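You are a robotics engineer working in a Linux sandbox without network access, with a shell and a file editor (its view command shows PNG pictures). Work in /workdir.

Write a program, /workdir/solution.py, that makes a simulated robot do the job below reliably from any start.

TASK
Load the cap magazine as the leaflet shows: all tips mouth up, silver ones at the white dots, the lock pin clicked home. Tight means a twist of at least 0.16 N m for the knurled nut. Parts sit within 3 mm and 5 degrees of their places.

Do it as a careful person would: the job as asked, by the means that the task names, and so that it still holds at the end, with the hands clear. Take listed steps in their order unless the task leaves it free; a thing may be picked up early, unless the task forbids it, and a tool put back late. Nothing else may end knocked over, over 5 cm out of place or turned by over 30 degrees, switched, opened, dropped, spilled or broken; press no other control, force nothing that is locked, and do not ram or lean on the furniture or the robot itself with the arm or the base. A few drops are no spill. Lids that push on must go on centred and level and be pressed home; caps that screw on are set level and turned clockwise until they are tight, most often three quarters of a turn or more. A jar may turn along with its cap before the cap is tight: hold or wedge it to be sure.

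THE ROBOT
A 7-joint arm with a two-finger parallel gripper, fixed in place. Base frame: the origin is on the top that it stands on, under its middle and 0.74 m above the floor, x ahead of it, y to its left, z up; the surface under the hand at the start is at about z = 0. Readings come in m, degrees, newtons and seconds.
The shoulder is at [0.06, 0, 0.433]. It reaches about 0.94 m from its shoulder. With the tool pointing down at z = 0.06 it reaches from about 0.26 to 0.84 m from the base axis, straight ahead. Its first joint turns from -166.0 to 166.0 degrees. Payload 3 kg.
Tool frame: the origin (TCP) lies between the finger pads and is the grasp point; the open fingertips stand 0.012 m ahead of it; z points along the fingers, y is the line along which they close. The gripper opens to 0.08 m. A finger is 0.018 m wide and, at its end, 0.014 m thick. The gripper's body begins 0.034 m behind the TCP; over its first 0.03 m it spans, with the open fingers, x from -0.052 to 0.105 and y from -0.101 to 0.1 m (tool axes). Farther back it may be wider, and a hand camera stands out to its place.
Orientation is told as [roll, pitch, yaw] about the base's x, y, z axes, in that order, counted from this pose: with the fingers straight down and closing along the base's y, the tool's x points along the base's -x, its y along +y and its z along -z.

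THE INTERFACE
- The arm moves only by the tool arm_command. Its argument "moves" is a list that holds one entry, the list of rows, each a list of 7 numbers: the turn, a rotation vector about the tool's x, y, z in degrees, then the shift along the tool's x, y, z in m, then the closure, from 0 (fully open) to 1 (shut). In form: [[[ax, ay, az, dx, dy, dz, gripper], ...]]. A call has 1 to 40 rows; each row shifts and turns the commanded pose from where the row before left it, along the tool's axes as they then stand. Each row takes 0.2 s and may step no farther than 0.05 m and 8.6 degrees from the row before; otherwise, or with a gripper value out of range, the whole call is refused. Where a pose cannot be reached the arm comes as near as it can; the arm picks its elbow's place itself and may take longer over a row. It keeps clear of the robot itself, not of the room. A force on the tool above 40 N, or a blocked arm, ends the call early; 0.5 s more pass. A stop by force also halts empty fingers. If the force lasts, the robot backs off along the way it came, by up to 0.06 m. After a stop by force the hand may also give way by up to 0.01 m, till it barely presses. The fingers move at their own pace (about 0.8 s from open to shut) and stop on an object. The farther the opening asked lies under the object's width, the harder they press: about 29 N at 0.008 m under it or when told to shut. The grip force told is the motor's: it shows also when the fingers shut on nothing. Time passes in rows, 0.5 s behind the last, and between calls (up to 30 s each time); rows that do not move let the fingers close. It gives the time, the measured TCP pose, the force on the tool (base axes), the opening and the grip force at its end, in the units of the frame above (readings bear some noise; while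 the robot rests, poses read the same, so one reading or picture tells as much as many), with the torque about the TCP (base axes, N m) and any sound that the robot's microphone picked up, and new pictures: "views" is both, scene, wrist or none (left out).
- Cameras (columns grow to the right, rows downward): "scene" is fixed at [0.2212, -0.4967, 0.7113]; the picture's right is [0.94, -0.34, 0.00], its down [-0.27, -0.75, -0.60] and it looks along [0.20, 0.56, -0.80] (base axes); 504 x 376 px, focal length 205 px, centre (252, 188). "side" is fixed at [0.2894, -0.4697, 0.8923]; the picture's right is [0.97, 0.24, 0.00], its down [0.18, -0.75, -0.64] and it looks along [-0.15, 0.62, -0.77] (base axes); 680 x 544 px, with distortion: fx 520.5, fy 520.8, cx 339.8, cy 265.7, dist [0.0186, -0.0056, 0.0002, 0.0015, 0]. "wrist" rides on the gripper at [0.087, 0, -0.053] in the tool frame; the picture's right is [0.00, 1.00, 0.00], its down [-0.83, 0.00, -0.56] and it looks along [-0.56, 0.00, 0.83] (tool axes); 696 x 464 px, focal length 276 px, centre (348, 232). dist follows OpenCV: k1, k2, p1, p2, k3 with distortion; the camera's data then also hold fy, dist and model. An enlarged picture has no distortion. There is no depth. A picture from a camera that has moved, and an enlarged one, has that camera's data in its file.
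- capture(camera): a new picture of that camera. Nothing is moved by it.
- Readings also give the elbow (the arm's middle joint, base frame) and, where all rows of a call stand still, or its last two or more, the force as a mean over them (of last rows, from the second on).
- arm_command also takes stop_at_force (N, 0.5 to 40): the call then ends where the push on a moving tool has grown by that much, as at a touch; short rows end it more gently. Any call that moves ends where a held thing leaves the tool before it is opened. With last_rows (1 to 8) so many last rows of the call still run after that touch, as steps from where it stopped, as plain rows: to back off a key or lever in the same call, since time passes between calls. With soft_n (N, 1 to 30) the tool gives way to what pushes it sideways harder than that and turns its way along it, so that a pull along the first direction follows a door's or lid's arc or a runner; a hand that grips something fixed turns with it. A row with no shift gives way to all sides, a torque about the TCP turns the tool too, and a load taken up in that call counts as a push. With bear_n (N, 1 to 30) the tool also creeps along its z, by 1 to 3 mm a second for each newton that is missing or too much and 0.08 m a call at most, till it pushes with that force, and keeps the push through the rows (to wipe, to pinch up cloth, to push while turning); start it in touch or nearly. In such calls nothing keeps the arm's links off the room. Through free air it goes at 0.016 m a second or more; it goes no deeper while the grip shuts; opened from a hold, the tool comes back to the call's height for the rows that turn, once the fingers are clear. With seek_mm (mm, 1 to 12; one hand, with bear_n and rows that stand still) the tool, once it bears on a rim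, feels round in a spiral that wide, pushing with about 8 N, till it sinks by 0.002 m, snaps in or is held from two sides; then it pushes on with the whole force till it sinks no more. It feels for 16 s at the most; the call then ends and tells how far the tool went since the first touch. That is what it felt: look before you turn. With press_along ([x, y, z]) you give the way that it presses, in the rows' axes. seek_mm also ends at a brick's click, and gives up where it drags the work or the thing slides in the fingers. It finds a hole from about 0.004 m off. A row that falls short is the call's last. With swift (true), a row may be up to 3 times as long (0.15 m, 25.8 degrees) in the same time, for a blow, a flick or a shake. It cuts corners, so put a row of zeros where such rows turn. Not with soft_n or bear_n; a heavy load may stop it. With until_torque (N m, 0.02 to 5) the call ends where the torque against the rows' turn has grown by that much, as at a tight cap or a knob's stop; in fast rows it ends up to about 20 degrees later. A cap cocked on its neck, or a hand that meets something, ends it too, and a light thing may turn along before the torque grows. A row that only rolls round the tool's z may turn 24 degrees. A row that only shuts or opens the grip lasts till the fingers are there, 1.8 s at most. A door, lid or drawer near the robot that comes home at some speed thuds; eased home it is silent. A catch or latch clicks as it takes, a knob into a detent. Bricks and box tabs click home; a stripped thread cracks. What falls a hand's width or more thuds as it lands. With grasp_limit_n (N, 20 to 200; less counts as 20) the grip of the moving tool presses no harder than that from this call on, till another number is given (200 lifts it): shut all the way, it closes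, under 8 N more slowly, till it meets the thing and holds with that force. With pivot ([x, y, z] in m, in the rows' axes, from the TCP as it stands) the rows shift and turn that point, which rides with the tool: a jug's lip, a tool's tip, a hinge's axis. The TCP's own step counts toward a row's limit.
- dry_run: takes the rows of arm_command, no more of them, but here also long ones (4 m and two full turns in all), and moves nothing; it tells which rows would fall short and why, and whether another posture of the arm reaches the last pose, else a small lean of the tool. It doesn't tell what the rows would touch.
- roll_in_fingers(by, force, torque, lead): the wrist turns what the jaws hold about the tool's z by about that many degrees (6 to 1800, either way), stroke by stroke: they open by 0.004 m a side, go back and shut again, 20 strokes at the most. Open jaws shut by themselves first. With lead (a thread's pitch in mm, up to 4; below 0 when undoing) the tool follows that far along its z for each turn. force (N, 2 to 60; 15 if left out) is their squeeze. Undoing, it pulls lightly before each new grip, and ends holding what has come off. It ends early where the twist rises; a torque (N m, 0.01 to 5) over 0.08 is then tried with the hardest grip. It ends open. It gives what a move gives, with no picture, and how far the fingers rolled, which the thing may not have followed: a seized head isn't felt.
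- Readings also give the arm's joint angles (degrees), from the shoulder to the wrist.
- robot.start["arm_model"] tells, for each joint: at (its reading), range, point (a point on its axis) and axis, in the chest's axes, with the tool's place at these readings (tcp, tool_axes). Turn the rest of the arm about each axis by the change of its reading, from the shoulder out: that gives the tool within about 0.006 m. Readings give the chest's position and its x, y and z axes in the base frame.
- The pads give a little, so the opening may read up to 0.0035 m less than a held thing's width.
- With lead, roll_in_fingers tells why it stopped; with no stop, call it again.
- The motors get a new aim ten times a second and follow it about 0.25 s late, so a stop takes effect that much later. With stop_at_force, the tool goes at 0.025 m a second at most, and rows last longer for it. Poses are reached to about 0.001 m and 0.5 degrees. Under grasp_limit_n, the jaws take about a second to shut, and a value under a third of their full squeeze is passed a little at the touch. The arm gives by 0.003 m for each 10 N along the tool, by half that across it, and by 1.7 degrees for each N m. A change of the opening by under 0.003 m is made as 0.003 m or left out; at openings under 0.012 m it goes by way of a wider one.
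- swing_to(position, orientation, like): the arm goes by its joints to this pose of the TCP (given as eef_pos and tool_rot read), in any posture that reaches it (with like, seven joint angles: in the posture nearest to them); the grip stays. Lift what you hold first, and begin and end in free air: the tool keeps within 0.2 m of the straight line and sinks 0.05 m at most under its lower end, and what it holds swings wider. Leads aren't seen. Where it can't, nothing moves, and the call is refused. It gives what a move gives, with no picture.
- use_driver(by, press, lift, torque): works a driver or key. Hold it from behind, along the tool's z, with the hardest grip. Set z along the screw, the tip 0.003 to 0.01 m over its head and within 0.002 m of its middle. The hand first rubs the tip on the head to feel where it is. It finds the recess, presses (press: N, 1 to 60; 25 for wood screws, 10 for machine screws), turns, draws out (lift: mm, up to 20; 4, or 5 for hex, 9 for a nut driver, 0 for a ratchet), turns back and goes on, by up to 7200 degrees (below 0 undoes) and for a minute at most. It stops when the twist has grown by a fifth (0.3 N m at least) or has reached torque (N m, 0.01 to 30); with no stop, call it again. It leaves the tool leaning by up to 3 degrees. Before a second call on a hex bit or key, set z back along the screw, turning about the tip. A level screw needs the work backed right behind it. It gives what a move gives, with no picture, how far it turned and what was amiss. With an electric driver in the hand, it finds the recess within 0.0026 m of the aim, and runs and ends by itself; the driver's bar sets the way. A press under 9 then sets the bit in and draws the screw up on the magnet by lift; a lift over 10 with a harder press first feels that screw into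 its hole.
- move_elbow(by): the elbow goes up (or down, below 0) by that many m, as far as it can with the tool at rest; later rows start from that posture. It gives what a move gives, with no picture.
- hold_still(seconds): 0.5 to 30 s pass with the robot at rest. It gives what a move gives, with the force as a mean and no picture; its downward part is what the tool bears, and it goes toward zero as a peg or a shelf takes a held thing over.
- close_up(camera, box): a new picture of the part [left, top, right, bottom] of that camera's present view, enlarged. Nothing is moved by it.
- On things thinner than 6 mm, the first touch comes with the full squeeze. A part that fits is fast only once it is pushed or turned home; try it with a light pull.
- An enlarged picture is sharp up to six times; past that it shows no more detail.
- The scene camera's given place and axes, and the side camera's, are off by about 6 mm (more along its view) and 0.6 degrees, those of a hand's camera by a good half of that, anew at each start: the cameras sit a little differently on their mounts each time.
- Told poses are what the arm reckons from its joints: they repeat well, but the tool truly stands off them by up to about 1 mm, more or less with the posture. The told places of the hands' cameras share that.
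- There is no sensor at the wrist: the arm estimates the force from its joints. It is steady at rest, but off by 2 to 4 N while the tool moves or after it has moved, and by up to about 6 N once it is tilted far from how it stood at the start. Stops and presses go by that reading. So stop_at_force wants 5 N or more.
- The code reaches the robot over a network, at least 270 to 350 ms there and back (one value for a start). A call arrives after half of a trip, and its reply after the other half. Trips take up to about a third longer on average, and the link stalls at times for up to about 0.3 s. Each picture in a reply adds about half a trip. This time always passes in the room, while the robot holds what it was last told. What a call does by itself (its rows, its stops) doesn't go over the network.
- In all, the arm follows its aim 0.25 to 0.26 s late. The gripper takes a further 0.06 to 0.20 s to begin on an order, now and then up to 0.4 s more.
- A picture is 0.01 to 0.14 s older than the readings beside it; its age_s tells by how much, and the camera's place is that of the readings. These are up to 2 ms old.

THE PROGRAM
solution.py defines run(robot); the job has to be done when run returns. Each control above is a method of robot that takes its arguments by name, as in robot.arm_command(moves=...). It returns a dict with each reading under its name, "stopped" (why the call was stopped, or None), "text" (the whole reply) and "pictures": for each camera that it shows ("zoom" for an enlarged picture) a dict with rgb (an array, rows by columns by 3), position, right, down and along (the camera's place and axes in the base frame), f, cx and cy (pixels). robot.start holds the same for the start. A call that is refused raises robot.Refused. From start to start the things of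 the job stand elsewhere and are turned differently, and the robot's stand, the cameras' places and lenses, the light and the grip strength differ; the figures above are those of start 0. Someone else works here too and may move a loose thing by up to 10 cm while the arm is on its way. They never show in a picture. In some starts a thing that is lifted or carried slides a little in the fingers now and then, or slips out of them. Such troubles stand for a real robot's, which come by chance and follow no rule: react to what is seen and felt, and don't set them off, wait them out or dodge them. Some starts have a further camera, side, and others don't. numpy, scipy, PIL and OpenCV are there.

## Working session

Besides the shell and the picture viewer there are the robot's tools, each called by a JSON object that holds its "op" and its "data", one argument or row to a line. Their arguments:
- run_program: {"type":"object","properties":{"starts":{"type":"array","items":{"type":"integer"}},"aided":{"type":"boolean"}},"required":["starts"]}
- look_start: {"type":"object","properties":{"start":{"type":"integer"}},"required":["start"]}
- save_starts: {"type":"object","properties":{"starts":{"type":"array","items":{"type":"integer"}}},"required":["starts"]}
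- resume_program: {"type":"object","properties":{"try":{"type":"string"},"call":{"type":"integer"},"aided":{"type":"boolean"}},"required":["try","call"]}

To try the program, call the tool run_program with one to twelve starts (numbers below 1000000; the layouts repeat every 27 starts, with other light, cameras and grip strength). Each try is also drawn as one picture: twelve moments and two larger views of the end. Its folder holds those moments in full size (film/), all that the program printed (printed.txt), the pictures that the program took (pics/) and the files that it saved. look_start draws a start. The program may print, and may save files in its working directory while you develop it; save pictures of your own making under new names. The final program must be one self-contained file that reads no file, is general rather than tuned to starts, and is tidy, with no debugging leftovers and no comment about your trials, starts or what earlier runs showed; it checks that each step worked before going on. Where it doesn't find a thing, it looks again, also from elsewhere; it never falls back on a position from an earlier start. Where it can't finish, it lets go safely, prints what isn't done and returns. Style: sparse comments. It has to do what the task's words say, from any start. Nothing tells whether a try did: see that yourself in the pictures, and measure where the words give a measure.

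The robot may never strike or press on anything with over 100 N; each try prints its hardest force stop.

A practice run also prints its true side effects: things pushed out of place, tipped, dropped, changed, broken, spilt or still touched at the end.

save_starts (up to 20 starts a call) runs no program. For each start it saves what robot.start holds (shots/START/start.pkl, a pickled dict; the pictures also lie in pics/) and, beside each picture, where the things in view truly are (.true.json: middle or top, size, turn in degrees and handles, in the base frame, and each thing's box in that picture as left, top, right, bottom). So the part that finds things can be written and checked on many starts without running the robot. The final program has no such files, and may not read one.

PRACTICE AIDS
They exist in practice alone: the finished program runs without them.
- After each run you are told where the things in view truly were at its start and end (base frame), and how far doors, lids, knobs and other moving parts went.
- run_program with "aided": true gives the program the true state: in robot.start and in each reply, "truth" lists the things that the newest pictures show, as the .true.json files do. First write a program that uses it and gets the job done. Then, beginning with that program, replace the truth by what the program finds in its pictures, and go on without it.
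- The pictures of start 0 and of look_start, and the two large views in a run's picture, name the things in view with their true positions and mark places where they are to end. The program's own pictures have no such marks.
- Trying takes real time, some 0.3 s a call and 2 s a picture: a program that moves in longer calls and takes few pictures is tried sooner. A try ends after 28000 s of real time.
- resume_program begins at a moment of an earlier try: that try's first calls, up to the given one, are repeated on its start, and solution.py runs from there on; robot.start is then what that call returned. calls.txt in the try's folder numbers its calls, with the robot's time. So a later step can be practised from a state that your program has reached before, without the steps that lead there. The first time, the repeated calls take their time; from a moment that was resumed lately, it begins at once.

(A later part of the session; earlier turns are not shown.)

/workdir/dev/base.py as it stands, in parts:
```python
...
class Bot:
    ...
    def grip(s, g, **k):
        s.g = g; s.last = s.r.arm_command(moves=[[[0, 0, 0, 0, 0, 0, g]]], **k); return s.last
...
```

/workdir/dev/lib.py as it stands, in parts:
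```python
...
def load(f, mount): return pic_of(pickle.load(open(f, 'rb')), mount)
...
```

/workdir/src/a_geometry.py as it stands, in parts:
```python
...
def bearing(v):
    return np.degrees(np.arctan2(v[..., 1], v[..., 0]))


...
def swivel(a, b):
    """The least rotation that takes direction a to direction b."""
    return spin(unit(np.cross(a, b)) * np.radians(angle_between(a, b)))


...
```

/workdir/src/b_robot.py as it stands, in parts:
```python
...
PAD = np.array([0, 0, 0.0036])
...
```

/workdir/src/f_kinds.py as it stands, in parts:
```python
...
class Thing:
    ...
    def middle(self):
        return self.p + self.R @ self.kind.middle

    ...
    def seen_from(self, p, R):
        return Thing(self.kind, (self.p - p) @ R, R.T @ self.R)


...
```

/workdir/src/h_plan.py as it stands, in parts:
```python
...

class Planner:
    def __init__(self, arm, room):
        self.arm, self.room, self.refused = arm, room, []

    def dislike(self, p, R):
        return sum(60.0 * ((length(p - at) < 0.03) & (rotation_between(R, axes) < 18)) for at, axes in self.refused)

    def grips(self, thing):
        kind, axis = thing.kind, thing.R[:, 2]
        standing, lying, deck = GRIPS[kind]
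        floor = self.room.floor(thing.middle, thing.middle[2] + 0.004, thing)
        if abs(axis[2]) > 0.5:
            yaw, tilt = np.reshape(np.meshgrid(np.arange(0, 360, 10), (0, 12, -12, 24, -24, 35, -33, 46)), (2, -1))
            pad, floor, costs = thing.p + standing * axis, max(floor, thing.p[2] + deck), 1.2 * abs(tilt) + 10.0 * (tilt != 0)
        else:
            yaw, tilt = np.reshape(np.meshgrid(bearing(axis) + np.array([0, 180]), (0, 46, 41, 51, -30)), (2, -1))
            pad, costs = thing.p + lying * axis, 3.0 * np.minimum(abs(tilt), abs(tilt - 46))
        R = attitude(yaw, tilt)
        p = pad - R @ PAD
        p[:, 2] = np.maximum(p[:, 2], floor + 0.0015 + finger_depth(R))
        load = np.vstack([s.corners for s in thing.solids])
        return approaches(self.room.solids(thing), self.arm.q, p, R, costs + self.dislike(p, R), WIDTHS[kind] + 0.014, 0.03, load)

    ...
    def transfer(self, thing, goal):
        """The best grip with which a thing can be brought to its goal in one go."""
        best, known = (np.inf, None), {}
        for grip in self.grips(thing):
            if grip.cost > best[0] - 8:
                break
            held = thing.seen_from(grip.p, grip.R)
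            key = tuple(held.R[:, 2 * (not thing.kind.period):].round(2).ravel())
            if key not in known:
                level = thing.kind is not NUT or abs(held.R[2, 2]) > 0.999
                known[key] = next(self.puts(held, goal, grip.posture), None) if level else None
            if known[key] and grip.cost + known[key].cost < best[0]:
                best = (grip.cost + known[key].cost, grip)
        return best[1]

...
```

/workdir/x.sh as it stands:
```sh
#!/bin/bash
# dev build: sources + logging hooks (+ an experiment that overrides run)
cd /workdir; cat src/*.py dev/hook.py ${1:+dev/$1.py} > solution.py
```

```bash
cd /workdir && cat src/i_job.py dev/hook.py dev/lib.py dev/chk.py
```

```text
# ---------------------------------------------------------------- the job

STATIONS = [(-0.33, -0.06), (0, -0.06), (0.3, -0.06), (0.3, -0.25), (0, -0.27), (-0.33, -0.25), (-0.3, 0.15), (0.3, 0.15),
            (0, 0.1), (-0.55, -0.05), (0.55, -0.05)]


class Job:
    def __init__(self, robot):
        self.arm, self.room = Arm(robot), Room()
        self.sight, self.planner = Sight(self.arm, self.room), Planner(self.arm, self.room)
        self.rng = np.random.default_rng(0)
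        self.held = None

    def travel(self, posture, *more):
        points = [HAND, finger_points(self.arm.gap)] + [s.corners for s in (self.held.solids if self.held else ())]
        for q in route(self.arm.q, posture, np.vstack(points), self.room.solids() + list(more), self.rng):
            if not self.arm.swing(q):
                raise Trouble('the arm was stopped on its way')

    def stand_at(self, p, R, costs, *more):
        for spot in approaches(self.room.solids() + list(more), self.arm.q, p, R, costs, self.arm.gap, margin=0.02):
            self.travel(spot.posture, *more)
            return self.arm.rest()
        raise Trouble('no place to look from')

    def look_round(self):
        """Finds the drum, the wall and the leaflet."""
        arm, room, sight = self.arm, self.room, self.sight
        arm.closure = 1.0
        arm.move(at_height(arm.p, max(arm.p[2], 0.42)), step=0.04)
        unseen = slab(2, 2, 0, 0.3)
        for direction, radius in ((20, 0.3), (-30, 0.3), (65, 0.3), (0, 0.36), (-75, 0.3), (110, 0.3)):
            R = attitude(direction, 15)
            eye = at_height(SHOULDER, 0.6) + radius * heading(direction)
            self.travel(best_posture(eye - R @ CAMERA_AT, R, room.solids() + [unseen], arm.q)[0], unseen)
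            arm.rest()
            picture = sight.picture()
            room.drum = sight.find_drum(picture)
            if room.drum:
                break
        else:
            raise Trouble('the drum was not found')
        room.fixed.append(room.drum)
        wall = sight.find_wall(picture)
        self.stand_at(*viewpoints(room.drum.p + 0.08 * room.drum.R[:, 1], 0.58, room.drum.yaw + 90), unseen, wall)
        picture, first = sight.picture(), picture
        room.furniture.append(sight.find_wall(picture))
        room.table = cv2.convexHull(picture.ground(picture.table.astype(float), 0.0)[:, :2].astype(np.float32))
        score, leaflet = max(sight.find_leaflet(first), sight.find_leaflet(picture), key=lambda f: f[0])
        if score > 0.25:
            room.fixed.append(leaflet)

    def calibrate(self):
        """Finds how the camera sits on the hand, and the drum's exact place, from views all round it."""
        arm, drum = self.arm, self.room.drum
        views = [(self.sight.picture(drum.middle, 0.11), arm.p, arm.R)]
        offsets = np.arange(-40, 41, 10)
        outward = bearing(drum.p - SHOULDER)
        for yaw, height, tilt in ((0, 0.2, 15), (0, 0.125, 0), (80, 0.125, 0), (-140, 0.125, 0), (-70, 0.125, 0), (-70, 0.2, 15)):
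            try:
                self.stand_at(np.tile(at_height(drum.p, height), (len(offsets), 1)), attitude(outward + yaw + offsets, tilt), abs(offsets) / 2)
            except Trouble:
                continue
            views.append((self.sight.picture(drum.middle, 0.11), arm.p, arm.R))
        if self.sight.calibrate(views) < 4:
            raise Trouble('the drum could not be measured')

    def survey(self):
        """Finds the loose things anew."""
        room, drum = self.room, self.room.drum
        room.loose = []
        self.arm.set_gap(0)
        for k, place in enumerate(STATIONS):
            target = drum.p + drum.R[:, :2] @ place
            if apart(target, SHOULDER) < 0.9:
                self.stand_at(*viewpoints(target, 0.47, drum.yaw + 90))
                self.sight.scan()
            if k >= 2 and not room.missing():
                break

    # ------------------------------------------------------------ handling

    def come_above(self, approach):
        arm = self.arm
        self.travel(approach.posture)
        way = [(p, approach.R) for p in (approach.hover, approach.above, approach.p)]
        if not arm.reaches(way):
            self.planner.refused.append((approach.p, approach.R))
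            raise Again('the arm does not reach that pose')
        if not arm.follow(way[:2], stop_at_force=10) and not arm.feel(approach.above, 10):
            arm.move(approach.hover)
            raise Trouble('the hand met something')

    def leave(self, approach):
        self.arm.follow([(at_height(self.arm.aim, approach.above[2]), self.arm.axes), (approach.hover, self.arm.axes)])

    def take(self, thing, grip):
        arm, width = self.arm, WIDTHS[thing.kind]
        arm.set_gap(width + 0.014)
        self.come_above(grip)
        try:
            seen = self.sight.confirm(thing)
            if not seen:
                raise Trouble(f'the {thing.kind.name} is no longer where it was')
            twist = seen.R @ thing.R.T if thing.kind.period or abs(thing.R[2, 2]) < 0.5 else np.eye(3)
            p, R = seen.p + twist @ (grip.p - thing.p), twist @ grip.R
            thing.p, thing.R = seen.p, seen.R
            if length(p - grip.p) > 0.004 or rotation_between(R, grip.R) > 5:
                raise Again(f'the {thing.kind.name} has shifted')
            arm.move(at_height(p, p[2] + 0.024), R)
            if not arm.feel(p) and arm.p[2] > p[2] + 0.003:
                raise Trouble(f'the fingers met something beside the {thing.kind.name}')
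            arm.set_gap(0)
            arm.rest()
            if not width - 0.004 < arm.gap < width + 0.002:
                arm.set_gap(width + 0.014)
                raise Trouble(f'the {thing.kind.name} was not gripped well')
            self.room.loose.remove(thing)
            self.held = thing.seen_from(arm.p, arm.R)
            self.held.p[1] -= self.held.middle[1]
        finally:
            self.leave(grip)
        self.check_hold()

    def check_hold(self):
        arm, held = self.arm, self.held
        arm.rest()
        if arm.gap < WIDTHS[held.kind] - 0.005:
            self.held = None
            raise Trouble(f'the {held.kind.name} slipped out of the fingers')
        self.held = self.sight.hold(held) or held

    def let_go(self, goal, approach):
        self.arm.set_gap(WIDTHS[goal.kind] + 0.008)
        self.held = None
        self.arm.move(at_height(self.arm.aim, approach.above[2]))

    def line_up(self, goal, approach, height):
        """Brings what is held over its goal, the way it sits in the fingers now; gives the tool's place at the goal."""
        self.check_hold()
        spins = np.zeros(1) if goal.kind.period or goal.R[2, 2] < 0.5 else np.arange(0, 360, 0.5)
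        p, R = self.planner.tool_for(self.held, goal, spins)
        k = rotation_between(R, approach.R).argmin()
        if rotation_between(R[k], approach.R) > 8 or length(p[k] - approach.p) > 0.008:
            raise Again(f'the {goal.kind.name} has slid in the fingers')
        self.arm.settle(p[k] + height * UP, R[k])
        return self.arm.aim - height * UP

    def set_down(self, goal=None):
        """Puts what is held on a free part of the table, if possible so that it can be brought to the goal from there."""
        held, planner = self.held, self.planner
        options = ((Thing(held.kind, spot + height * UP, turn(2, yaw) @ axes))
                   for axes, height in held.kind.rests[:1 if held.kind is PIN else 2] for spot in planner.free_spots(held.kind)
                   for yaw in (range(0, 360, 20) if held.kind.period or axes is LYING else (0,)))
        best = (np.inf, None, None)
        for thing in options:
            put = next(planner.puts(held, thing, self.arm.q), None)
            if put and put.cost < best[0]:
                onward = planner.transfer(thing, goal) if goal else put
                best = min(best, (put.cost + (onward.cost if onward else 300), thing, put), key=lambda b: b[0])
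                if best[0] < 60:
                    break
        _, thing, put = best
        if not put:
            raise Trouble(f'no place to put the {held.kind.name} down')
        self.come_above(put)
        try:
            self.arm.feel(self.line_up(thing, put, 0.02))
            self.let_go(thing, put)
            self.room.loose.append(thing)
        finally:
            self.leave(put)

    def fetch(self, goal):
        """Takes a thing of the goal's kind; gives the approach to the goal, or None if it had to be put down again."""
        planner = self.planner
        if not self.held:
            graspable = [(next(planner.grips(t), None), t) for t in self.room.all(goal.kind)]
            graspable = sorted((g for g in graspable if g[0]), key=lambda g: g[0].cost + 100 * (g[1].R[2, 2] < 0.5))
            if not graspable:
                raise Trouble(f'no {goal.kind.name} can be taken')
            grip, thing = graspable[0]
            self.take(thing, planner.transfer(thing, goal) or grip)
        level = goal.kind is not NUT or (self.held.R[2, 2] < -0.998 and length(self.held.p[:2]) < 0.002)
        put = next(planner.puts(self.held, goal, self.arm.q), None) if level else None
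        if not put:
            self.set_down(goal)
            raise Again(f'the {goal.kind.name} needs another grip')
        return put

    def sink(self, p, force, width, slack):
        """Lowers what is held to p, feeling round for the way in if it catches; True if it got within slack of p."""
        arm = self.arm
        arm.feel(p)
        if arm.p[2] > p[2] + slack and arm.gap > 0.005:
            arm.seek(force, width)
            arm.feel(at_height(arm.aim, p[2]))
        return arm.p[2] < p[2] + slack

    # ------------------------------------------------------------ the steps

    def seat(self, goal, put):
        """The wheel or the cover onto the shaft, or a tip into its pocket."""
        p = self.line_up(goal, put, put.above[2] - put.p[2] - 0.004)
        if not self.sink(p, 10, 4, 0.003):
            raise Again(f'the {goal.kind.name} does not go in')
        self.let_go(goal, put)
        return self.sight.seated(goal)

    def screw_on(self, goal, put):
        arm = self.arm
        p = self.line_up(goal, put, put.above[2] - put.p[2] - 0.004)
        if not self.sink(p + 0.006 * UP, 8, 3, 0.004):
            raise Again('the nut does not go onto the stud')
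        self.held = None
        tight = False
        for _ in range(7):
            arm.roll(1800, 0.35)
            tight = 'torque asked' in arm.text
            if arm.stopped:
                break
        self.let_go(goal, put)
        return self.sight.seated(goal) if tight else None

    def push_pin(self, goal, put):
        arm = self.arm
        p = self.line_up(goal, put, 0.026)
        if not self.sink(p + 0.008 * UP, 12, 3, 0.003):
            raise Again('the pin does not go into the post')
        clicked = False
        for force in (20, 28):
            arm.move(at_height(arm.aim, p[2] - 0.006), step=0.002, stop_at_force=force)
            clicked = clicked or 'snap' in arm.text or 'click' in arm.text
            if clicked:
                break
        arm.move(at_height(arm.aim, arm.p[2] + 0.001))
        self.let_go(goal, put)
        return self.sight.seated(goal) if clicked else None

    def install(self, goal):
        step = {NUT: self.screw_on, PIN: self.push_pin}.get(goal.kind, self.seat)
        put = self.fetch(goal)
        self.come_above(put)
        try:
            seen = step(goal, put)
        finally:
            self.leave(put)
        if not seen:
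            raise Trouble(f'the {goal.kind.name} is not seen in its place')
        self.room.fixed.append(seen)

    def goals(self):
        drum = self.room.drum
        pockets = [(SILVER, a) for a in DOTTED] + [(COPPER, a) for a in POCKETS if a not in DOTTED]
        places = [(WHEEL, WHEEL_SEAT * UP), *[(kind, POCKET_RING * heading(a) + WHEEL_SEAT * UP) for kind, a in pockets],
                  (COVER, COVER_SEAT * UP), (NUT, NUT_SEAT * UP), (PIN, np.array([POST_AT, 0, PIN_SEAT]))]
        return [Thing(kind, p, UPRIGHT).moved(drum.p, drum.R) for kind, p in places]

    def to_do(self):
        return [g for g in self.goals() if not any(t.kind is g.kind and length(t.p - g.p) < 0.008 for t in self.room.fixed)]

    def work(self):
        self.look_round()
        self.calibrate()
        self.survey()
        setbacks = 0
        while self.to_do():
            try:
                self.install(self.to_do()[0])
            except Trouble as trouble:
                setbacks += 1
                if setbacks > 6:
                    raise
                if not isinstance(trouble, Again):
                    if self.held:
                        self.set_down()
                    self.survey()


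def run(robot):
    job = Job(robot)
    try:
        job.work()
    except Trouble as trouble:
        print('Stopped:', trouble)
    job.arm.move(job.arm.aim + 0.08 * UP)
import pickle, time
np.set_printoptions(precision=4, suppress=True, linewidth=170)
LOG = open('log.txt', 'w'); T0 = time.time(); TRUTH = {}; SAVE = [True]
def log(*a): print(*a, file=LOG, flush=True)
def mm(p): return str((np.array(p) * 1000).round(1).tolist())
_take = Arm.take
def take(self, reply):
    _take(self, reply); self.n = getattr(self, 'n', -1) + 1; self.t = reply['time_s']; self.F = reply['wrist_force']
    if 'truth' in reply: self.truth = reply['truth']
    extra = [l for l in self.text.split('\n') if l.split(':')[0] not in ('time_s','eef_pos','tool_rot','wrist_force','mean force','wrist_torque','finger_gap','grasp_force','joint angles','elbow','chest position','chest axes','stops so far','truth',"joints allow a turn about the tool's z of") and 'picture' not in l and l.strip()]
    if extra: log(f'  [{self.n}] t{self.t}', mm(self.p), 'F', self.F, 'gap', round(self.gap * 1000, 1), ' | '.join(extra).replace("the commanded pose now lies on the row's line, as far along as the tool got", '').replace('the force on the tool changed by as much as was asked', 'FORCE')[:400])
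Arm.take = take
_reaches = Arm.reaches
def reaches(self, way):
    r = _reaches(self, way); self.n += 1
    if not r: log('  dry run refuses')
    return r
Arm.reaches = reaches
_picture = Sight.picture
def picture(self, p=None, radius=None):
    pic = _picture(self, p, radius); self.arm.n += 1; pic.n = self.arm.n; pic.truth = TRUTH.get('last')
    if SAVE[0]:
        ok, png = cv2.imencode('.jpg', pic.rgb[..., ::-1], [cv2.IMWRITE_JPEG_QUALITY, 97, cv2.IMWRITE_JPEG_SAMPLING_FACTOR, cv2.IMWRITE_JPEG_SAMPLING_FACTOR_444])
        with open('shots.pkl', 'ab') as f:
            pickle.dump(dict(n=pic.n, jpg=png, f=pic.f, cx=pic.middle[0], cy=pic.middle[1], position=pic.told_at, right=pic.told_axes[:, 0], down=pic.told_axes[:, 1], along=pic.told_axes[:, 2],
                             arm_p=self.arm.p, arm_R=self.arm.R, gap=pic.gap, camera=dict(self.camera.__dict__), truth=pic.truth, at=p, radius=radius), f)
    return pic
Sight.picture = picture
def nearest(pic, thing):
    if not pic.truth: return ''
    t = min(pic.truth, key=lambda t: apart(np.array(t['centre']), thing.middle))
    return f"| {t['name']} d{apart(np.array(t['centre']), thing.middle) * 1000:.1f} yaw{t['yaw']} tilt{t['tilt']} z{t['foot_top_z'][0]}"
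_fit = Sight.fit
def fit(self, pic, kind, around, reach, rest, *a, **k):
    q, t = _fit(self, pic, kind, around, reach, rest, *a, **k)
    log(f'  fit[{pic.n}] {kind.name} {"up" if rest[0] is UPRIGHT else "lying" if rest[0] is LYING else "inv"} q{q:.2f}', mm(t.p), f'yaw{t.yaw if rest[0] is UPRIGHT else bearing(t.R[:, 2]):.1f} tint', self.tint(pic, t).round(2), nearest(pic, t))
    return q, t
Sight.fit = fit
def traced(cls, name, show=lambda r: ''):
    f = getattr(cls, name)
    def g(self, *a, **k):
        arm = self.arm if hasattr(self, 'arm') else self
        log(f'{name}[{arm.n}] t{arm.t} real{time.time() - T0:.0f}', *[x.kind.name + mm(x.p) if isinstance(x, Thing) else x.name if isinstance(x, Kind) else mm(x) if isinstance(x, np.ndarray) and x.shape == (3,) else round(x, 4) if isinstance(x, float) else '' for x in a])
        try: r = f(self, *a, **k)
        except Trouble as e: log(f'  TROUBLE in {name}[{arm.n}]: {e}'); raise
        s = show(r)
        if s: log('  ->', s)
        return r
    setattr(cls, name, g)
traced(Sight, 'identify', lambda t: t.kind.name if t else 'nothing')
traced(Sight, 'find_leaflet', lambda r: f'{r[0]:.2f} {mm(r[1].p + r[1].R[:, 1] * 0.0965)} {r[1].yaw:.1f}')
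traced(Sight, 'find_wall', lambda s: f'{s.corners[0]} {bearing(s.normals[0]):.1f} {-s.offsets[2]:.3f}')
traced(Sight, 'calibrate', lambda r: f'share {r:.2f}')
for n in ('scan',): traced(Sight, n)
for n in ('look_round', 'calibrate', 'install', 'take', 'set_down', 'let_go'): traced(Job, n)
traced(Job, 'sink', lambda r: str(r))
traced(Sight, 'seated', lambda t: mm(t.p) + f' yaw{t.yaw:.1f}' if t else 'NOT SEEN')
_survey = Job.survey
def survey(job):
    first = not job.room.loose; log(f'survey[{job.arm.n}] real{time.time() - T0:.0f}'); _survey(job)
    log('  missing', [k.name for k in job.room.missing()], 'loose', len(job.room.loose), 'offset', (job.sight.camera.offset * [1000, 1000, 1000, 57.3, 57.3, 57.3]).round(2), 'at', mm(job.sight.camera.at))
    if first and len(job.room.fixed) < 3: pickle.dump(dict(wall=job.room.furniture[-1].__dict__, table=job.room.table, things=[(t.kind.name, t.p, t.R) for t in job.room.fixed + job.room.loose], mount=job.sight.camera.offset), open('room.pkl', 'wb'))
Job.survey = survey
_hold = Sight.hold
def hold(self, held):
    seen = _hold(self, held)
    log(f'  hold[{self.arm.n}] {held.kind.name}', 'NOT MADE OUT' if not seen else f'moved {mm(seen.middle - held.middle)} turned {np.degrees(Rotation.from_matrix(seen.R @ held.R.T).as_rotvec()).round(1)} now {mm(seen.middle)} q{QUAL[-2]:.2f}/{QUAL[-1]:.2f}', 'gap', round(self.arm.gap * 1000, 1))
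    return seen
Sight.hold = hold
QUAL = []; _quality = quality_of
def quality_of(*a): QUAL.append(_quality(*a)); return QUAL[-1]
_come = Job.come_above
def come_above(job, a):
    log(f'  come[{job.arm.n}] to', mm(a.p), f'yaw{bearing(a.R[:, 1]) - 90:.0f} tilt{np.degrees(np.arcsin(a.R[2, 0])):.0f} cost{a.cost:.0f} way', mm(a.hover - a.above), 'q', a.posture.round())
    try: return _come(job, a)
    finally:
        if abs(job.arm.q - a.posture).max() > 15: log('  posture is', job.arm.q)
Job.come_above = come_above
_swing = Arm.swing
def swing(arm, q, splits=2):
    if splits < 2: log('  swing split', splits)
    return _swing(arm, q, splits)
Arm.swing = swing

class Spy:
    def __init__(self, robot): self.r = robot
    def __getattr__(self, name):
        f = getattr(self.r, name)
        if name not in ('capture', 'close_up', 'swing_to'): return f
        def g(**k):
            try: reply = f(**k)
            except self.r.Refused as e: log('  REFUSED', name, str(e)[:150]); raise
            TRUTH['last'] = reply.get('truth'); return reply
        return g
_init = Arm.__init__
Arm.__init__ = lambda self, robot: _init(self, Spy(robot))

_run = run
def run(robot):
    try: _run(robot)
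    finally: log('END real', round(time.time() - T0))
import glob, pickle, sys, time
sys.path.insert(0, '/workdir/tmp'); from mont import mont
for _f in sorted(glob.glob('/workdir/src/*.py')): exec(compile(open(_f).read(), _f, 'exec'))
np.set_printoptions(precision=4, suppress=True, linewidth=170)
def bgr(p): return p.rgb[..., ::-1].copy()
def dots(im, uv, col=(0, 255, 0), r=1.2):
    for u, v in uv.reshape(-1, 2):
        if abs(u) < 5e3 and abs(v) < 5e3: cv2.circle(im, (int((u - .5) * 16), int((v - .5) * 16)), int(r * 16), col, -1, cv2.LINE_AA, 4)
    return im
def pic_of(d, camera=None):
    if 'jpg' in d: d = dict(d, rgb=cv2.imdecode(d['jpg'], 1)[..., ::-1].copy())
    if camera is None:
        camera = Camera(d)
        if 'camera' in d: camera.__dict__.update(d['camera'])
        elif 'mount' in d: camera.offset = d['mount']
    p = Picture(d, camera, d['gap']); p.truth = d.get('truth'); p.n = d.get('n'); p.at = d.get('at'); return p
def folder(r): return sorted(glob.glob(f'/workdir/runs/{r}*'))[-1]
def shots(r):
    out = {}
    with open(folder(r) + '/shots.pkl', 'rb') as f:
        while True:
            try: d = pickle.load(f); out[d['n']] = d
            except EOFError: return out
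def load(f, mount): return pic_of(pickle.load(open(f, 'rb')), mount)
def show(pic, shape, p, R, im=None, col=(0, 255, 0)):
    P, _ = shape.edges(p, R, pic.eye); return dots(bgr(pic) if im is None else im, pic.project(p + P @ R.T), col)
def ortho(pic, p, R, half, res, ticks=0.01):
    g = np.arange(-half, half, res) + res / 2; X, Y = np.meshgrid(g, -g)
    im = pic.sample(bgr(pic), pic.project(p + np.stack([X, Y, 0 * X], -1) @ R.T))
    for t in np.arange(-(half // ticks), half // ticks + 1) * ticks:
        for s in np.arange(-(half // ticks), half // ticks + 1) * ticks: dots(im, np.array([t + half, s + half]) / res, (0, 255, 255) if t == 0 or s == 0 else (0, 255, 0), .9)
    return im
LAY = pickle.load(open('/workdir/dev/layouts.pkl', 'rb'))
class FakeArm:
    class robot: start = dict(pictures=dict(wrist=dict(f=275.9, rgb=np.zeros((464, 696, 3)))))
def offline(): return Sight(FakeArm(), Room())
# compares the surveyed rooms with the layouts: python3 dev/chk.py RUNPREFIX
exec(open('/workdir/dev/lib.py').read())
NAMES={'wheel':'pocket wheel','cover':'drum cover','nut':'knurled nut','pin':'lock pin','long block':'copper tip block','square block':'coated tip block'}
KIND={k.name:k for k in (DRUM,LEAFLET,CLUTTER,LONG_BLOCK,SQUARE_BLOCK,PIN_BLOCK,*WANTED)}
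def room_of(d):
    r=pickle.load(open(d+'/room.pkl','rb')); room=Room(); w=Solid.__new__(Solid); w.__dict__=r['wall']; room.furniture.append(w)
    for n,p,R in r['things']:
        t=Thing(KIND[n],p,R); (room.fixed if n in('drum','leaflet') else room.loose).append(t)
    room.drum=room.fixed[0]; return room,r
if __name__=='__main__' and len(sys.argv)>1:
  for d in sorted(sum([glob.glob(f'/workdir/runs/{a}*') for a in sys.argv[1:]],[])):
    k=int(d.split('start')[1])
    try: room,r=room_of(d)
    except FileNotFoundError: print(k,'no room'); continue
    out=[];errs=[];left=list(room.loose+room.fixed[1:])
    for T in LAY[k%27]:
        c=[t for t in left if NAMES.get(t.kind.name,t.kind.name)==T['name']]
        cen=lambda t: t.p+t.R@{'cover':[.0138,0,0],'pin':[0,0,0],'leaflet':[0,.0965,0]}.get(t.kind.name,[0,0,.0114])
        t=min(c,key=lambda t:apart(cen(t),T['centre']),default=None)
        if t is None or apart(cen(t),T['centre'])>.015: out.append(f"MISS {T['name']}{T['centre']}"); continue
        left.remove(t); e=apart(cen(t),T['centre'])*1000
        if t.kind is not LEAFLET: errs.append(e)
        y=wrap(t.yaw-T['yaw'],t.kind.period) if t.kind.period else 0
        if e>(2.5 if t.kind is not LEAFLET else 5) or abs(y)>1.5 or abs(angle_between(t.R[:,2],UP)-T['tilt'])>20: out.append(f"{t.kind.name} e{e:.1f} y{y:.1f} tilt{angle_between(t.R[:,2],UP):.0f}")
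    w=room.furniture[-1]
    print(k,'mount',(r['mount']*[1000,1000,1000,57.3,57.3,57.3]).round(1).tolist(),'drum',room.drum.p[:2].round(3),round(room.drum.yaw,1),'wall',round(wrap(bearing(w.normals[0])-room.drum.yaw-90),1),round(w.distance(room.drum.p[None]+UP)[0],3),f'err {np.mean(errs):.1f}/{max(errs):.1f}',out,'extra',[(t.kind.name,t.p[:2].round(3).tolist()) for t in left if 'block' not in t.kind.name],'blocks',len(room.all(LONG_BLOCK,SQUARE_BLOCK,PIN_BLOCK)))
```

View /workdir/start0/pics/000_side.png

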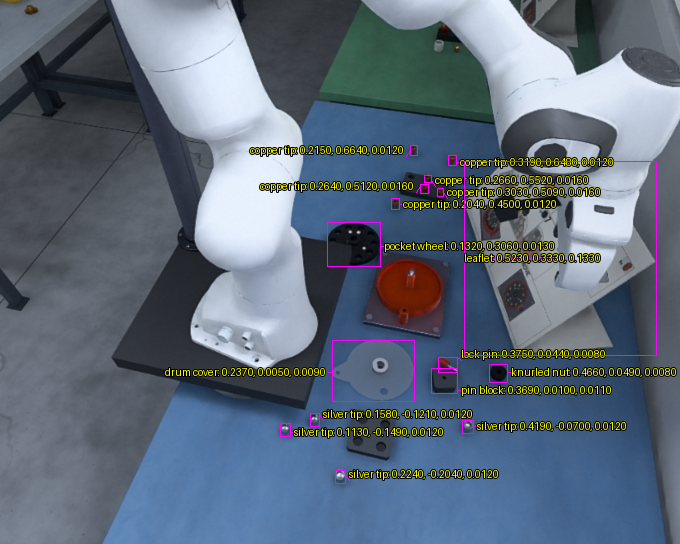

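```bash
cd /workdir && python3 -c "
import pickle,numpy as np
L=pickle.load(open('dev/layouts.pkl','rb'))
print(L[0][0].keys())
for k in range(27):
    P=[t for t in L[k] if t['name']=='lock pin'][0]
    d=[t for t in L[k] if 'drum' in t['name'] and 'cover' not in t['name']]
    print(k,'pin',np.round(P['centre'],3),P['yaw'],P['tilt'],'r',round(float(np.hypot(P['centre'][0]-.06,P['centre'][1])),2), [(t['name'],t['tilt']) for t in L[k] if t['tilt']>20 and t['name']!='lock pin'], len(L[k]))
print(set(t['name'] for k in range(27) for t in L[k]))
"
```

```text
dict_keys(['name', 'centre', 'size', 'yaw', 'tilt', 'foot_top_z'])
0 pin [0.375 0.044 0.008] 65.0 90 r 0.32 [] 16
1 pin [ 0.373 -0.102  0.008] -104.0 90 r 0.33 [] 16
2 pin [0.39  0.204 0.008] 56.0 90 r 0.39 [] 17
3 pin [ 0.522 -0.103  0.008] 51.0 90 r 0.47 [] 14
4 pin [ 0.521 -0.091  0.008] 160.0 90 r 0.47 [] 14
5 pin [0.361 0.069 0.008] 82.0 90 r 0.31 [] 15
6 pin [0.385 0.187 0.008] -129.0 90 r 0.37 [] 17
7 pin [ 0.494 -0.121  0.008] 12.0 90 r 0.45 [] 16
8 pin [0.408 0.12  0.008] -126.0 90 r 0.37 [] 16
9 pin [0.428 0.066 0.008] -27.0 90 r 0.37 [] 16
10 pin [ 0.55  -0.115  0.008] 68.0 90 r 0.5 [] 16
11 pin [ 0.427 -0.052  0.008] 8.0 90 r 0.37 [] 16
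12 pin [0.422 0.121 0.008] -157.0 90 r 0.38 [] 18
13 pin [ 0.376 -0.075  0.008] 174.0 90 r 0.32 [] 18
14 pin [ 0.456 -0.064  0.008] -133.0 90 r 0.4 [] 16
15 pin [0.38  0.062 0.008] 144.0 90 r 0.33 [('copper tip', 90)] 17
16 pin [0.417 0.281 0.008] 160.0 90 r 0.45 [] 18
17 pin [ 0.481 -0.044  0.008] -89.0 90 r 0.42 [] 14
18 pin [0.412 0.168 0.008] -130.0 90 r 0.39 [] 14
19 pin [ 0.499 -0.04   0.008] -111.0 90 r 0.44 [] 14
20 pin [0.487 0.021 0.008] -63.0 90 r 0.43 [] 17
21 pin [ 0.348 -0.176  0.008] 165.0 90 r 0.34 [] 16
22 pin [ 0.515 -0.2    0.008] -180.0 90 r 0.5 [] 14
23 pin [0.455 0.427 0.008] -43.0 90 r 0.58 [] 17
24 pin [0.38  0.297 0.008] 25.0 90 r 0.44 [] 16
25 pin [ 0.401 -0.247  0.008] -97.0 90 r 0.42 [] 17
26 pin [0.39  0.343 0.008] -108.0 90 r 0.48 [] 16
{'copper tip block', 'drum cover', 'knurled nut', 'pocket wheel', 'copper tip', 'pin block', 'coated tip block', 'silver tip', 'leaflet', 'lock pin'}
```

```bash
cd /workdir && python3 - <<'E'
import re
s=open('src/h_plan.py').read()
s=s.replace("""            yaw, tilt = np.reshape(np.meshgrid(bearing(axis) + np.array([0, 180]), (0, 46, 41, 51, -30)), (2, -1))
            pad, costs = thing.p + lying * axis, 3.0 * np.minimum(abs(tilt), abs(tilt - 46))
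""","""            side, skew, tilt = np.reshape(np.meshgrid((0, 180), (0, 7, -7, 14, -14), (0, 15, -15, 28, -28, 36, 41, 46, 51)), (3, -1))
            yaw, pad = bearing(axis) + side + skew, thing.p + lying * axis
            costs = 1.5 * np.minimum(abs(tilt), 2 * abs(tilt - 46)) + 3 * abs(skew)
""")
s=s.replace("""            held = thing.seen_from(grip.p, grip.R)
            key =""","""            held = gripped(thing, grip.p, grip.R)
            key =""")
s=s.replace("""class Planner:
""","""def gripped(thing, p, R):
    \"\"\"The thing in the tool's axes, once the pads have drawn it to the middle and turned it square.\"\"\"
    held = thing.seen_from(p, R)
    pivot, axis = (PAD - held.p) @ held.R[:, 2] * held.R[:, 2] + held.p, held.R[:, 2]
    squared = swivel(axis, axis * [1, 0, 1])
    return Thing(held.kind, pivot * [1, 0, 1] + squared @ (held.p - pivot), squared @ held.R)


class Planner:
""")
open('src/h_plan.py','w').write(s)
s=open('src/i_job.py').read()
s=s.replace("""            self.held = thing.seen_from(arm.p, arm.R)
            self.held.p[1] -= self.held.middle[1]
""","""            self.held = gripped(thing, arm.p, arm.R)
""")
open('src/i_job.py','w').write(s)
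E
sed -i "s/traced(Sight, 'calibrate', lambda r: f'share {r:.2f}')/traced(Sight, 'calibrate', lambda r: f'views {r}')/" dev/hook.py
./x.sh && python3 -c "import solution"; rm -rf __pycache__
```

```text
(no output)
```

{"op": "run_program", "data": {
  "starts": [3],
  "aided": true
}}

```text
start 3: the program ran to its end; ended at 990 s after 550 calls; force stops 0; side effects: none; picture: runs/026_start3/film.png
truly, at the start (base frame, m): pocket wheel middle [0.569, 0.406, 0.013], turned 50.0 degrees; copper tip middle [0.722, 0.404, 0.016], turned -139.0 degrees; copper tip middle [0.69, 0.457, 0.012], turned -96.0 degrees; copper tip middle [0.749, 0.373, 0.016], turned -139.0 degrees; copper tip middle [0.779, 0.4, 0.016], turned -139.0 degrees; copper tip middle [0.684, 0.265, 0.012], turned 40.0 degrees; copper tip middle [0.795, 0.294, 0.012], turned -135.0 degrees; silver tip middle [0.237, -0.175, 0.012], turned 33.0 degrees; silver tip middle [0.254, 0.014, 0.016], turned -140.0 degrees; silver tip middle [0.337, -0.137, 0.012], turned -169.0 degrees; silver tip middle [0.28, -0.017, 0.016], turned -140.0 degrees; drum cover middle [0.383, 0.054, 0.009], turned 151.0 degrees; knurled nut middle [0.721, 0.306, 0.008], turned 118.0 degrees; lock pin middle [0.522, -0.103, 0.008], turned 51.0 degrees
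truly, at the end (base frame, m): pocket wheel middle [0.548, 0.159, 0.039], turned -137.0 degrees; copper tip middle [0.581, 0.125, 0.038], turned 117.0 degrees; copper tip middle [0.542, 0.206, 0.038], turned -91.0 degrees; copper tip middle [0.57, 0.201, 0.038], turned 155.0 degrees; copper tip middle [0.506, 0.139, 0.038], turned -64.0 degrees; copper tip middle [0.555, 0.113, 0.038], turned 75.0 degrees; copper tip middle [0.502, 0.168, 0.038], turned -90.0 degrees; silver tip middle [0.59, 0.18, 0.038], turned 89.0 degrees; silver tip middle [0.516, 0.193, 0.038], turned 155.0 degrees; silver tip middle [0.526, 0.118, 0.038], turned -104.0 degrees; silver tip middle [0.594, 0.151, 0.038], turned 103.0 degrees; drum cover middle [0.537, 0.15, 0.06], turned -139.0 degrees; knurled nut middle [0.548, 0.159, 0.077], turned 103.0 degrees; lock pin middle [0.617, -0.019, 0.008], turned 179.0 degrees
Stopped: no pin can be taken
```

View /workdir/runs/026_start3/film.png

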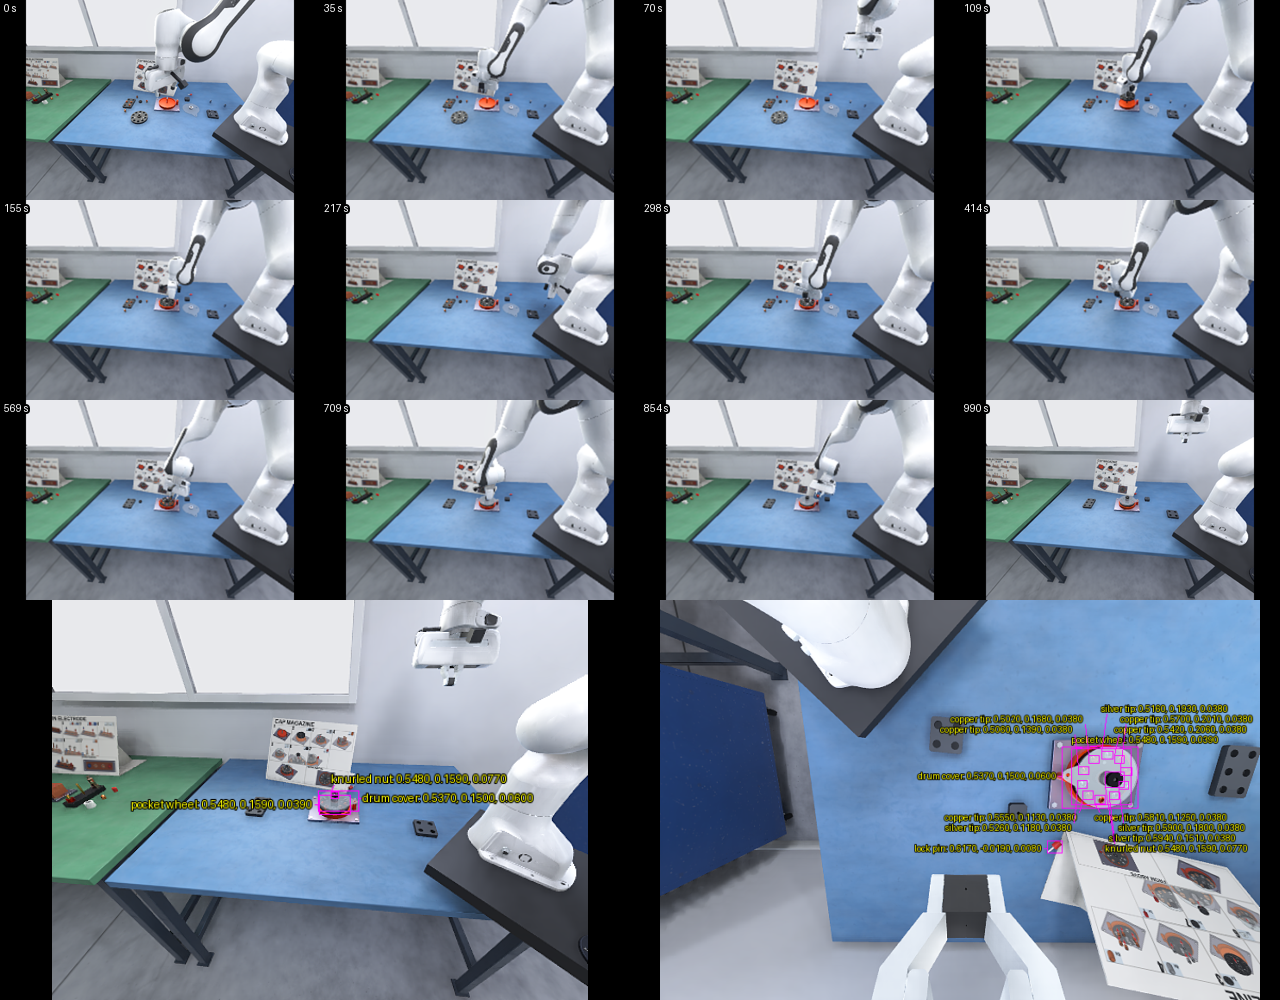

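```bash
cd /workdir && grep -n "^install" runs/026_start3/log.txt | head -3; awk '/^install/{c++} c==1||c==2||c>=12' runs/026_start3/log.txt | grep -v "^  fit.*up q0.[0-4]" | cut -c1-230 | head -120
```

```text
107:install[58] t71.8 real35 wheel[548.4, 159.5, 26.0]
120:install[88] t126.4 real60 silver tip[527.0, 117.7, 26.0]
133:install[112] t163.8 real77 silver tip[594.8, 152.2, 26.0]
install[58] t71.8 real35 wheel[548.4, 159.5, 26.0]
take[58] t71.8 real38 wheel[569.4, 406.4, 0.0] 
  come[59] to [569.4, 406.4, 27.0] yaw10 tilt0 cost16 way [0.0, 0.0, 50.0] q [ 39.  46.  -1. 101.   1.  33.  28.]
  fit[63] wheel up q0.87 [569.8, 406.9, 0.0] yaw49.9 tint [-0.96  0.49 -0.04] | pocket wheel d1.2 yaw50.0 tilt0 z0.0
  hold[70] wheel moved [0.5, 0.3, -0.2] turned [ 0.  -0.  -0.1] now [0.6, 0.3, 13.9] q0.83/0.83 gap 29.7
  come[70] to [547.7, 159.8, 52.9] yaw-175 tilt0 cost38 way [0.0, 0.0, 50.0] q [  19.   23.   -1.  134.    0.   23. -167.]
  hold[76] wheel moved [-0.0, 0.2, 0.0] turned [-0.   0.  -0.2] now [0.6, 0.4, 14.0] q0.85/0.85 gap 29.7
sink[83] t116.2 real56 [547.7, 160.1, 53.0]   0.003
  -> True
let_go[84] t120.0 real58 wheel[548.4, 159.5, 26.0] 
seated[86] t123.8 real59 wheel[548.4, 159.5, 26.0]
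  fit[87] wheel up q0.86 [548.5, 159.9, 26.0] yaw-134.6 tint [-0.82  0.46 -0.05] | pocket wheel d1.0 yaw-135.0 tilt0 z0.026
  -> [548.5, 159.9, 26.0] yaw-134.6
install[88] t126.4 real60 silver tip[527.0, 117.7, 26.0]
take[88] t126.4 real63 silver tip[337.6, -136.8, 0.0] 
  come[89] to [337.6, -136.8, 27.1] yaw-210 tilt0 cost18 way [0.0, 0.0, 50.0] q [ -26.   19.   -0.  167.   -0.   -6. -176.]
  fit[93] silver tip up q0.74 [336.8, -136.7, 0.0] yaw0.0 tint [-0.22  0.36 -0.01] | silver tip d0.3 yaw-169.0 tilt0 z0.0
  hold[100] silver tip moved [0.9, 0.3, -0.2] turned [0.  0.3 0. ] now [0.9, 0.3, 13.5] q0.85/0.71 gap 14.7
  come[100] to [526.1, 117.4, 54.5] yaw-145 tilt-0 cost13 way [0.0, 0.0, 50.0] q [   2.   24.   10.  139.  -14.   18. -191.]
  hold[105] silver tip moved [-0.1, -0.0, 0.3] turned [-0.   0.4 -0. ] now [0.9, 0.3, 13.8] q0.77/0.74 gap 14.7
sink[107] t156.0 real74 [526.3, 117.4, 54.6]   0.003
  -> True
let_go[108] t158.5 real75 silver tip[527.0, 117.7, 26.0] 
seated[110] t161.2 real76 silver tip[527.0, 117.7, 26.0]
  fit[111] tip up q0.81 [526.1, 118.1, 26.0] yaw0.0 tint [-0.33  0.45 -0.04] | silver tip d0.2 yaw-104.0 tilt0 z0.026
  -> [526.1, 118.1, 26.0] yaw0.0
install[366] t571.4 real257 cover[548.4, 159.5, 51.0]
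take[366] t571.4 real259 cover[395.2, 48.1, 0.0] 
  come[367] to [395.2, 48.1, 17.8] yaw-30 tilt0 cost13 way [0.0, 0.0, 50.0] q [  8.  22.   0. 162.   2.  -4.  37.]
  fit[371] cover up q0.93 [395.3, 47.8, 0.0] yaw151.3 tint [ 0.15  0.42 -0.03] | drum cover d13.8 yaw151.0 tilt0 z0.0
  hold[378] cover moved [0.3, 0.5, -0.4] turned [-0.1 -0.2 -0.2] now [0.5, 0.5, 13.5] q0.92/0.92 gap 29.3
  come[378] to [549.1, 159.6, 68.5] yaw44 tilt0 cost13 way [0.0, 0.0, 50.0] q [ 19.  24.  -1. 134.   1.  22. -26.]
  hold[383] cover moved [0.1, -0.0, 0.1] turned [ 0.1 -0.3  0. ] now [0.6, 0.5, 13.6] q0.86/0.86 gap 29.3
sink[385] t601.6 real271 [549.2, 159.7, 68.6]   0.003
  -> True
let_go[386] t604.2 real272 cover[548.4, 159.5, 51.0] 
seated[388] t607.2 real274 cover[548.4, 159.5, 51.0]
  fit[389] cover up q0.80 [548.8, 159.6, 51.0] yaw-135.1 tint [ 0.13  0.45 -0.03] | pocket wheel d1.0 yaw-137.0 tilt0 z0.026
  -> [548.8, 159.6, 51.0] yaw-135.1
install[390] t609.8 real275 nut[548.4, 159.5, 69.0]
take[390] t609.8 real276 nut[720.7, 306.1, 0.0] 
  come[391] to [720.7, 306.1, 17.8] yaw60 tilt0 cost13 way [0.0, 0.0, 50.0] q [ 25.  59.   0.  77.  -0.  44. -35.]
  fit[395] nut up q0.79 [720.7, 306.8, 0.0] yaw0.0 tint [-1.43  0.46 -0.06] | knurled nut d0.8 yaw118.0 tilt0 z0.0
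  hold[402] nut moved [1.5, 0.4, -0.7] turned [ 0.   1.7 -0. ] now [1.5, 0.4, 6.2] q0.78/0.75 gap 29.9
  come[402] to [549.5, 160.2, 86.2] yaw45 tilt-2 cost13 way [0.0, 0.0, 50.0] q [ 18.  24.  -0. 134.   2.  20. -29.]
  hold[407] nut moved [-0.2, 0.0, 0.2] turned [ 0. -0. -0.] now [1.3, 0.4, 6.3] q0.81/0.76 gap 29.9
sink[409] t639.9 real289 [549.4, 160.0, 92.4]   0.004
  [410] t641.6 [548.9, 159.6, 94.4] F [-1.1, -0.2, 0.7] gap 29.7 stopped in row 3: FORCE; 
  [411] t643.0 [548.9, 159.6, 94.5] F [-1.1, -0.4, 0.5] gap 29.7 stopped in row 1: FORCE; 
  -> True
  [412] t709.1 [548.1, 159.1, 90.1] F [-0.5, 0.7, -0.3] gap 46.9 fingers rolled: 1070.0 | strokes: 7
  [413] t770.1 [547.9, 158.7, 87.0] F [-0.6, -0.2, 0.3] gap 44.9 fingers rolled: 900.0 | strokes: 6
  [414] t811.4 [548.4, 159.0, 86.7] F [-0.6, 0.3, -0.1] gap 44.9 fingers rolled: 184.0 | strokes: 5 | stopped: the twist at the wrist rose to the torque asked for
let_go[414] t811.4 real358 nut[548.4, 159.5, 69.0] 
seated[416] t813.9 real359 nut[548.4, 159.5, 69.0]
  fit[417] nut up q0.85 [548.9, 159.9, 69.0] yaw-135.0 tint [-1.25  0.46 -0.08] | pocket wheel d1.3 yaw-137.0 tilt0 z0.026
  -> [548.9, 159.9, 69.0] yaw-135.0
install[418] t816.5 real360 pin[491.8, 103.0, 55.0]
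take[418] t816.5 real361 pin[521.7, -102.4, 8.0] 
  come[419] to [513.2, -112.9, 15.1] yaw51 tilt-15 cost39 way [0.0, 0.0, 50.0] q [-47.  35.  26. 142.   1.   2. -77.]
  fit[424] pin lying q0.75 [521.8, -102.2, 8.0] yaw-129.0 tint [-0.56  1.66 -0.6 ] | lock pin d8.5 yaw51.0 tilt90 z0.0
  hold[431] pin moved [-2.1, 0.0, 5.8] turned [ 0.  20.1  0. ] now [-4.1, 0.0, 13.5] q0.56/0.66 gap 15.0
  come[431] to [494.0, 94.5, 75.1] yaw-75 tilt55 cost20 way [0.0, 0.0, 50.0] q [ -3.  28.  -1. 131.  60.  65.  22.]
  hold[436] pin moved [3.0, 0.2, -2.0] turned [ 0.  0. -0.] now [-1.1, 0.2, 11.5] q0.78/0.50 gap 14.7
sink[443] t855.5 real377 [493.7, 94.8, 79.4]   0.003
  [444] t857.2 [493.8, 95.0, 87.4] F [-2.4, 0.8, 0.7] gap 14.7 stopped in row 5: FORCE; 
  [445] t858.6 [493.9, 94.7, 87.3] F [-1.3, -0.2, 0.6] gap 14.7 stopped in row 2: FORCE; 
  [446] t863.4 [493.7, 92.5, 71.1] F [-1.8, -0.4, 0.6] gap 14.7 the tool went since the first touch: [-0.0003, -0.0023, -0.0162] | stopped in row 3: it sank and bears again, or is held from two sides; the commanded pose is now the
  -> True
let_go[450] t869.3 real387 pin[491.8, 103.0, 55.0] 
  TROUBLE in install[453]: the pin is not seen in its place
survey[453] real389
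scan[456] t880.3 real390
identify[457] t880.3 real391 [753.8, 399.7, 12.0] 
  fit[458] long block up q0.95 [764.5, 387.0, 0.0] yaw41.1 tint [-0.44  0.38 -0.04] | copper tip block d0.5 yaw-139.0 tilt0 z0.0
  fit[458] square block up q0.68 [751.2, 402.3, 0.0] yaw41.2 tint [-0.43  0.38 -0.04] | copper tip block d20.0 yaw-139.0 tilt0 z0.0
  -> long block
  fit[459] tip up q0.66 [772.8, 344.3, 4.0] yaw0.0 tint [-1.05  0.42 -0.04] | copper tip block d43.6 yaw-139.0 tilt0 z0.0
  fit[459] tip up q0.68 [747.4, 373.7, 4.0] yaw0.0 tint [-1.    0.42 -0.04] | copper tip block d21.3 yaw-139.0 tilt0 z0.0
  fit[459] tip up q0.65 [721.8, 403.2, 4.0] yaw0.0 tint [-0.99  0.43 -0.04] | copper tip block d45.2 yaw-139.0 tilt0 z0.0
  fit[459] tip up q0.60 [802.3, 370.0, 4.0] yaw0.0 tint [-1.1   0.42 -0.04] | copper tip block d41.9 yaw-139.0 tilt0 z0.0
  fit[459] tip up q0.67 [776.5, 399.2, 4.0] yaw0.0 tint [-1.05  0.42 -0.04] | copper tip block d17.5 yaw-139.0 tilt0 z0.0
  fit[459] tip up q0.70 [751.0, 428.5, 4.0] yaw0.0 tint [-1.02  0.43 -0.04] | copper tip block d43.5 yaw-139.0 tilt0 z0.0
identify[459] t880.3 real392 [498.8, 0.7, 12.0] 
  fit[460] silver tip lying q0.32 [497.5, 7.8, 8.0] yaw-134.1 tint [-1.16  0.26 -0.03] | silver tip d125.3 yaw-104.0 tilt0 z0.026
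  fit[460] pin lying q0.31 [482.5, -11.3, 8.0] yaw58.6 tint [-1.15  0.27 -0.03] | silver tip d127.7 yaw-104.0 tilt0 z0.026
  -> nothing
identify[460] t880.3 real393 [512.3, -8.3, 12.0] 
  fit[461] silver tip lying q0.50 [497.0, -3.1, 8.0] yaw-42.2 tint [-1.22  0.25 -0.04] | lock pin d110.6 yaw179.0 tilt90 z-0.003
  fit[461] pin lying q0.24 [500.5, -6.1, 8.0] yaw-51.5 tint [-1.22  0.25 -0.04] | lock pin d111.0 yaw179.0 tilt90 z-0.003
  -> nothing
scan[463] t887.8 real395
identify[464] t887.8 real396 [251.8, -13.7, 12.0] 
  fit[465] square block up q0.75 [252.0, -14.1, 0.0] yaw39.5 tint [-0.34  0.37 -0.04] | pin block d236.1 yaw-135.0 tilt0 z0.0
  -> square block
identify[465] t887.8 real396 [488.8, -22.7, 12.0] 
  fit[466] pin block up q0.97 [488.3, -20.9, 0.0] yaw44.8 tint [-0.35  0.36 -0.04] | pin block d0.3 yaw-135.0 tilt0 z0.0
  -> pin block
identify[466] t887.8 real397 [610.3, -13.7, 12.0] 
  fit[467] silver tip lying q0.72 [617.9, 4.8, 8.0] yaw-90.5 tint [-0.48  1.68 -0.51] | lock pin d10.8 yaw179.0 tilt90 z-0.003
  fit[467] pin lying q0.63 [617.9, -17.8, 8.0] yaw90.4 tint [-0.45  1.7  -0.52] | lock pin d10.2 yaw179.0 tilt90 z-0.003
  -> pin
scan[469] t893.9 real399
  fit[471] tip up q0.52 [281.2, -16.4, 4.0] yaw0.0 tint [-0.73  0.39 -0.03] | coated tip block d29.2 yaw-140.0 tilt0 z0.0
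  missing [] loose 4 offset [-2.14 -0.05  3.37 -0.1  -0.06 -0.24] at [86.8, 0.3, -53.4]
install[471] t893.9 real400 pin[491.8, 103.0, 55.0]
  TROUBLE in install[471]: no pin can be taken
survey[471] real400
scan[473] t900.1 real401
identify[474] t900.1 real402 [775.0, 375.6, 12.0] 
  fit[475] long block up q0.94 [764.4, 387.1, 0.0] yaw41.1 tint [-0.37  0.37 -0.03] | copper tip block d0.4 yaw-139.0 tilt0 z0.0
  fit[475] square block up q0.63 [777.7, 371.7, 0.0] yaw41.1 tint [-0.38  0.37 -0.03] | copper tip block d20.5 yaw-139.0 tilt0 z0.0
  -> long block
  fit[476] tip up q0.61 [771.9, 346.1, 4.0] yaw0.0 tint [-1.03  0.41 -0.03] | copper tip block d41.7 yaw-139.0 tilt0 z0.0
  fit[476] tip up q0.66 [746.3, 375.5, 4.0] yaw0.0 tint [-1.03  0.4  -0.03] | copper tip block d21.2 yaw-139.0 tilt0 z0.0
  fit[476] tip up q0.63 [720.7, 404.8, 4.0] yaw0.0 tint [-1.01  0.4  -0.03] | copper tip block d46.8 yaw-139.0 tilt0 z0.0
  fit[476] tip up q0.61 [801.3, 371.7, 4.0] yaw0.0 tint [-1.07  0.41 -0.03] | copper tip block d40.3 yaw-139.0 tilt0 z0.0
  fit[476] tip up q0.61 [775.7, 401.0, 4.0] yaw0.0 tint [-1.04  0.41 -0.03] | copper tip block d18.2 yaw-139.0 tilt0 z0.0
  fit[476] tip up q0.62 [750.0, 430.3, 4.0] yaw0.0 tint [-1.05  0.4  -0.03] | copper tip block d45.6 yaw-139.0 tilt0 z0.0
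scan[478] t905.9 real404
```

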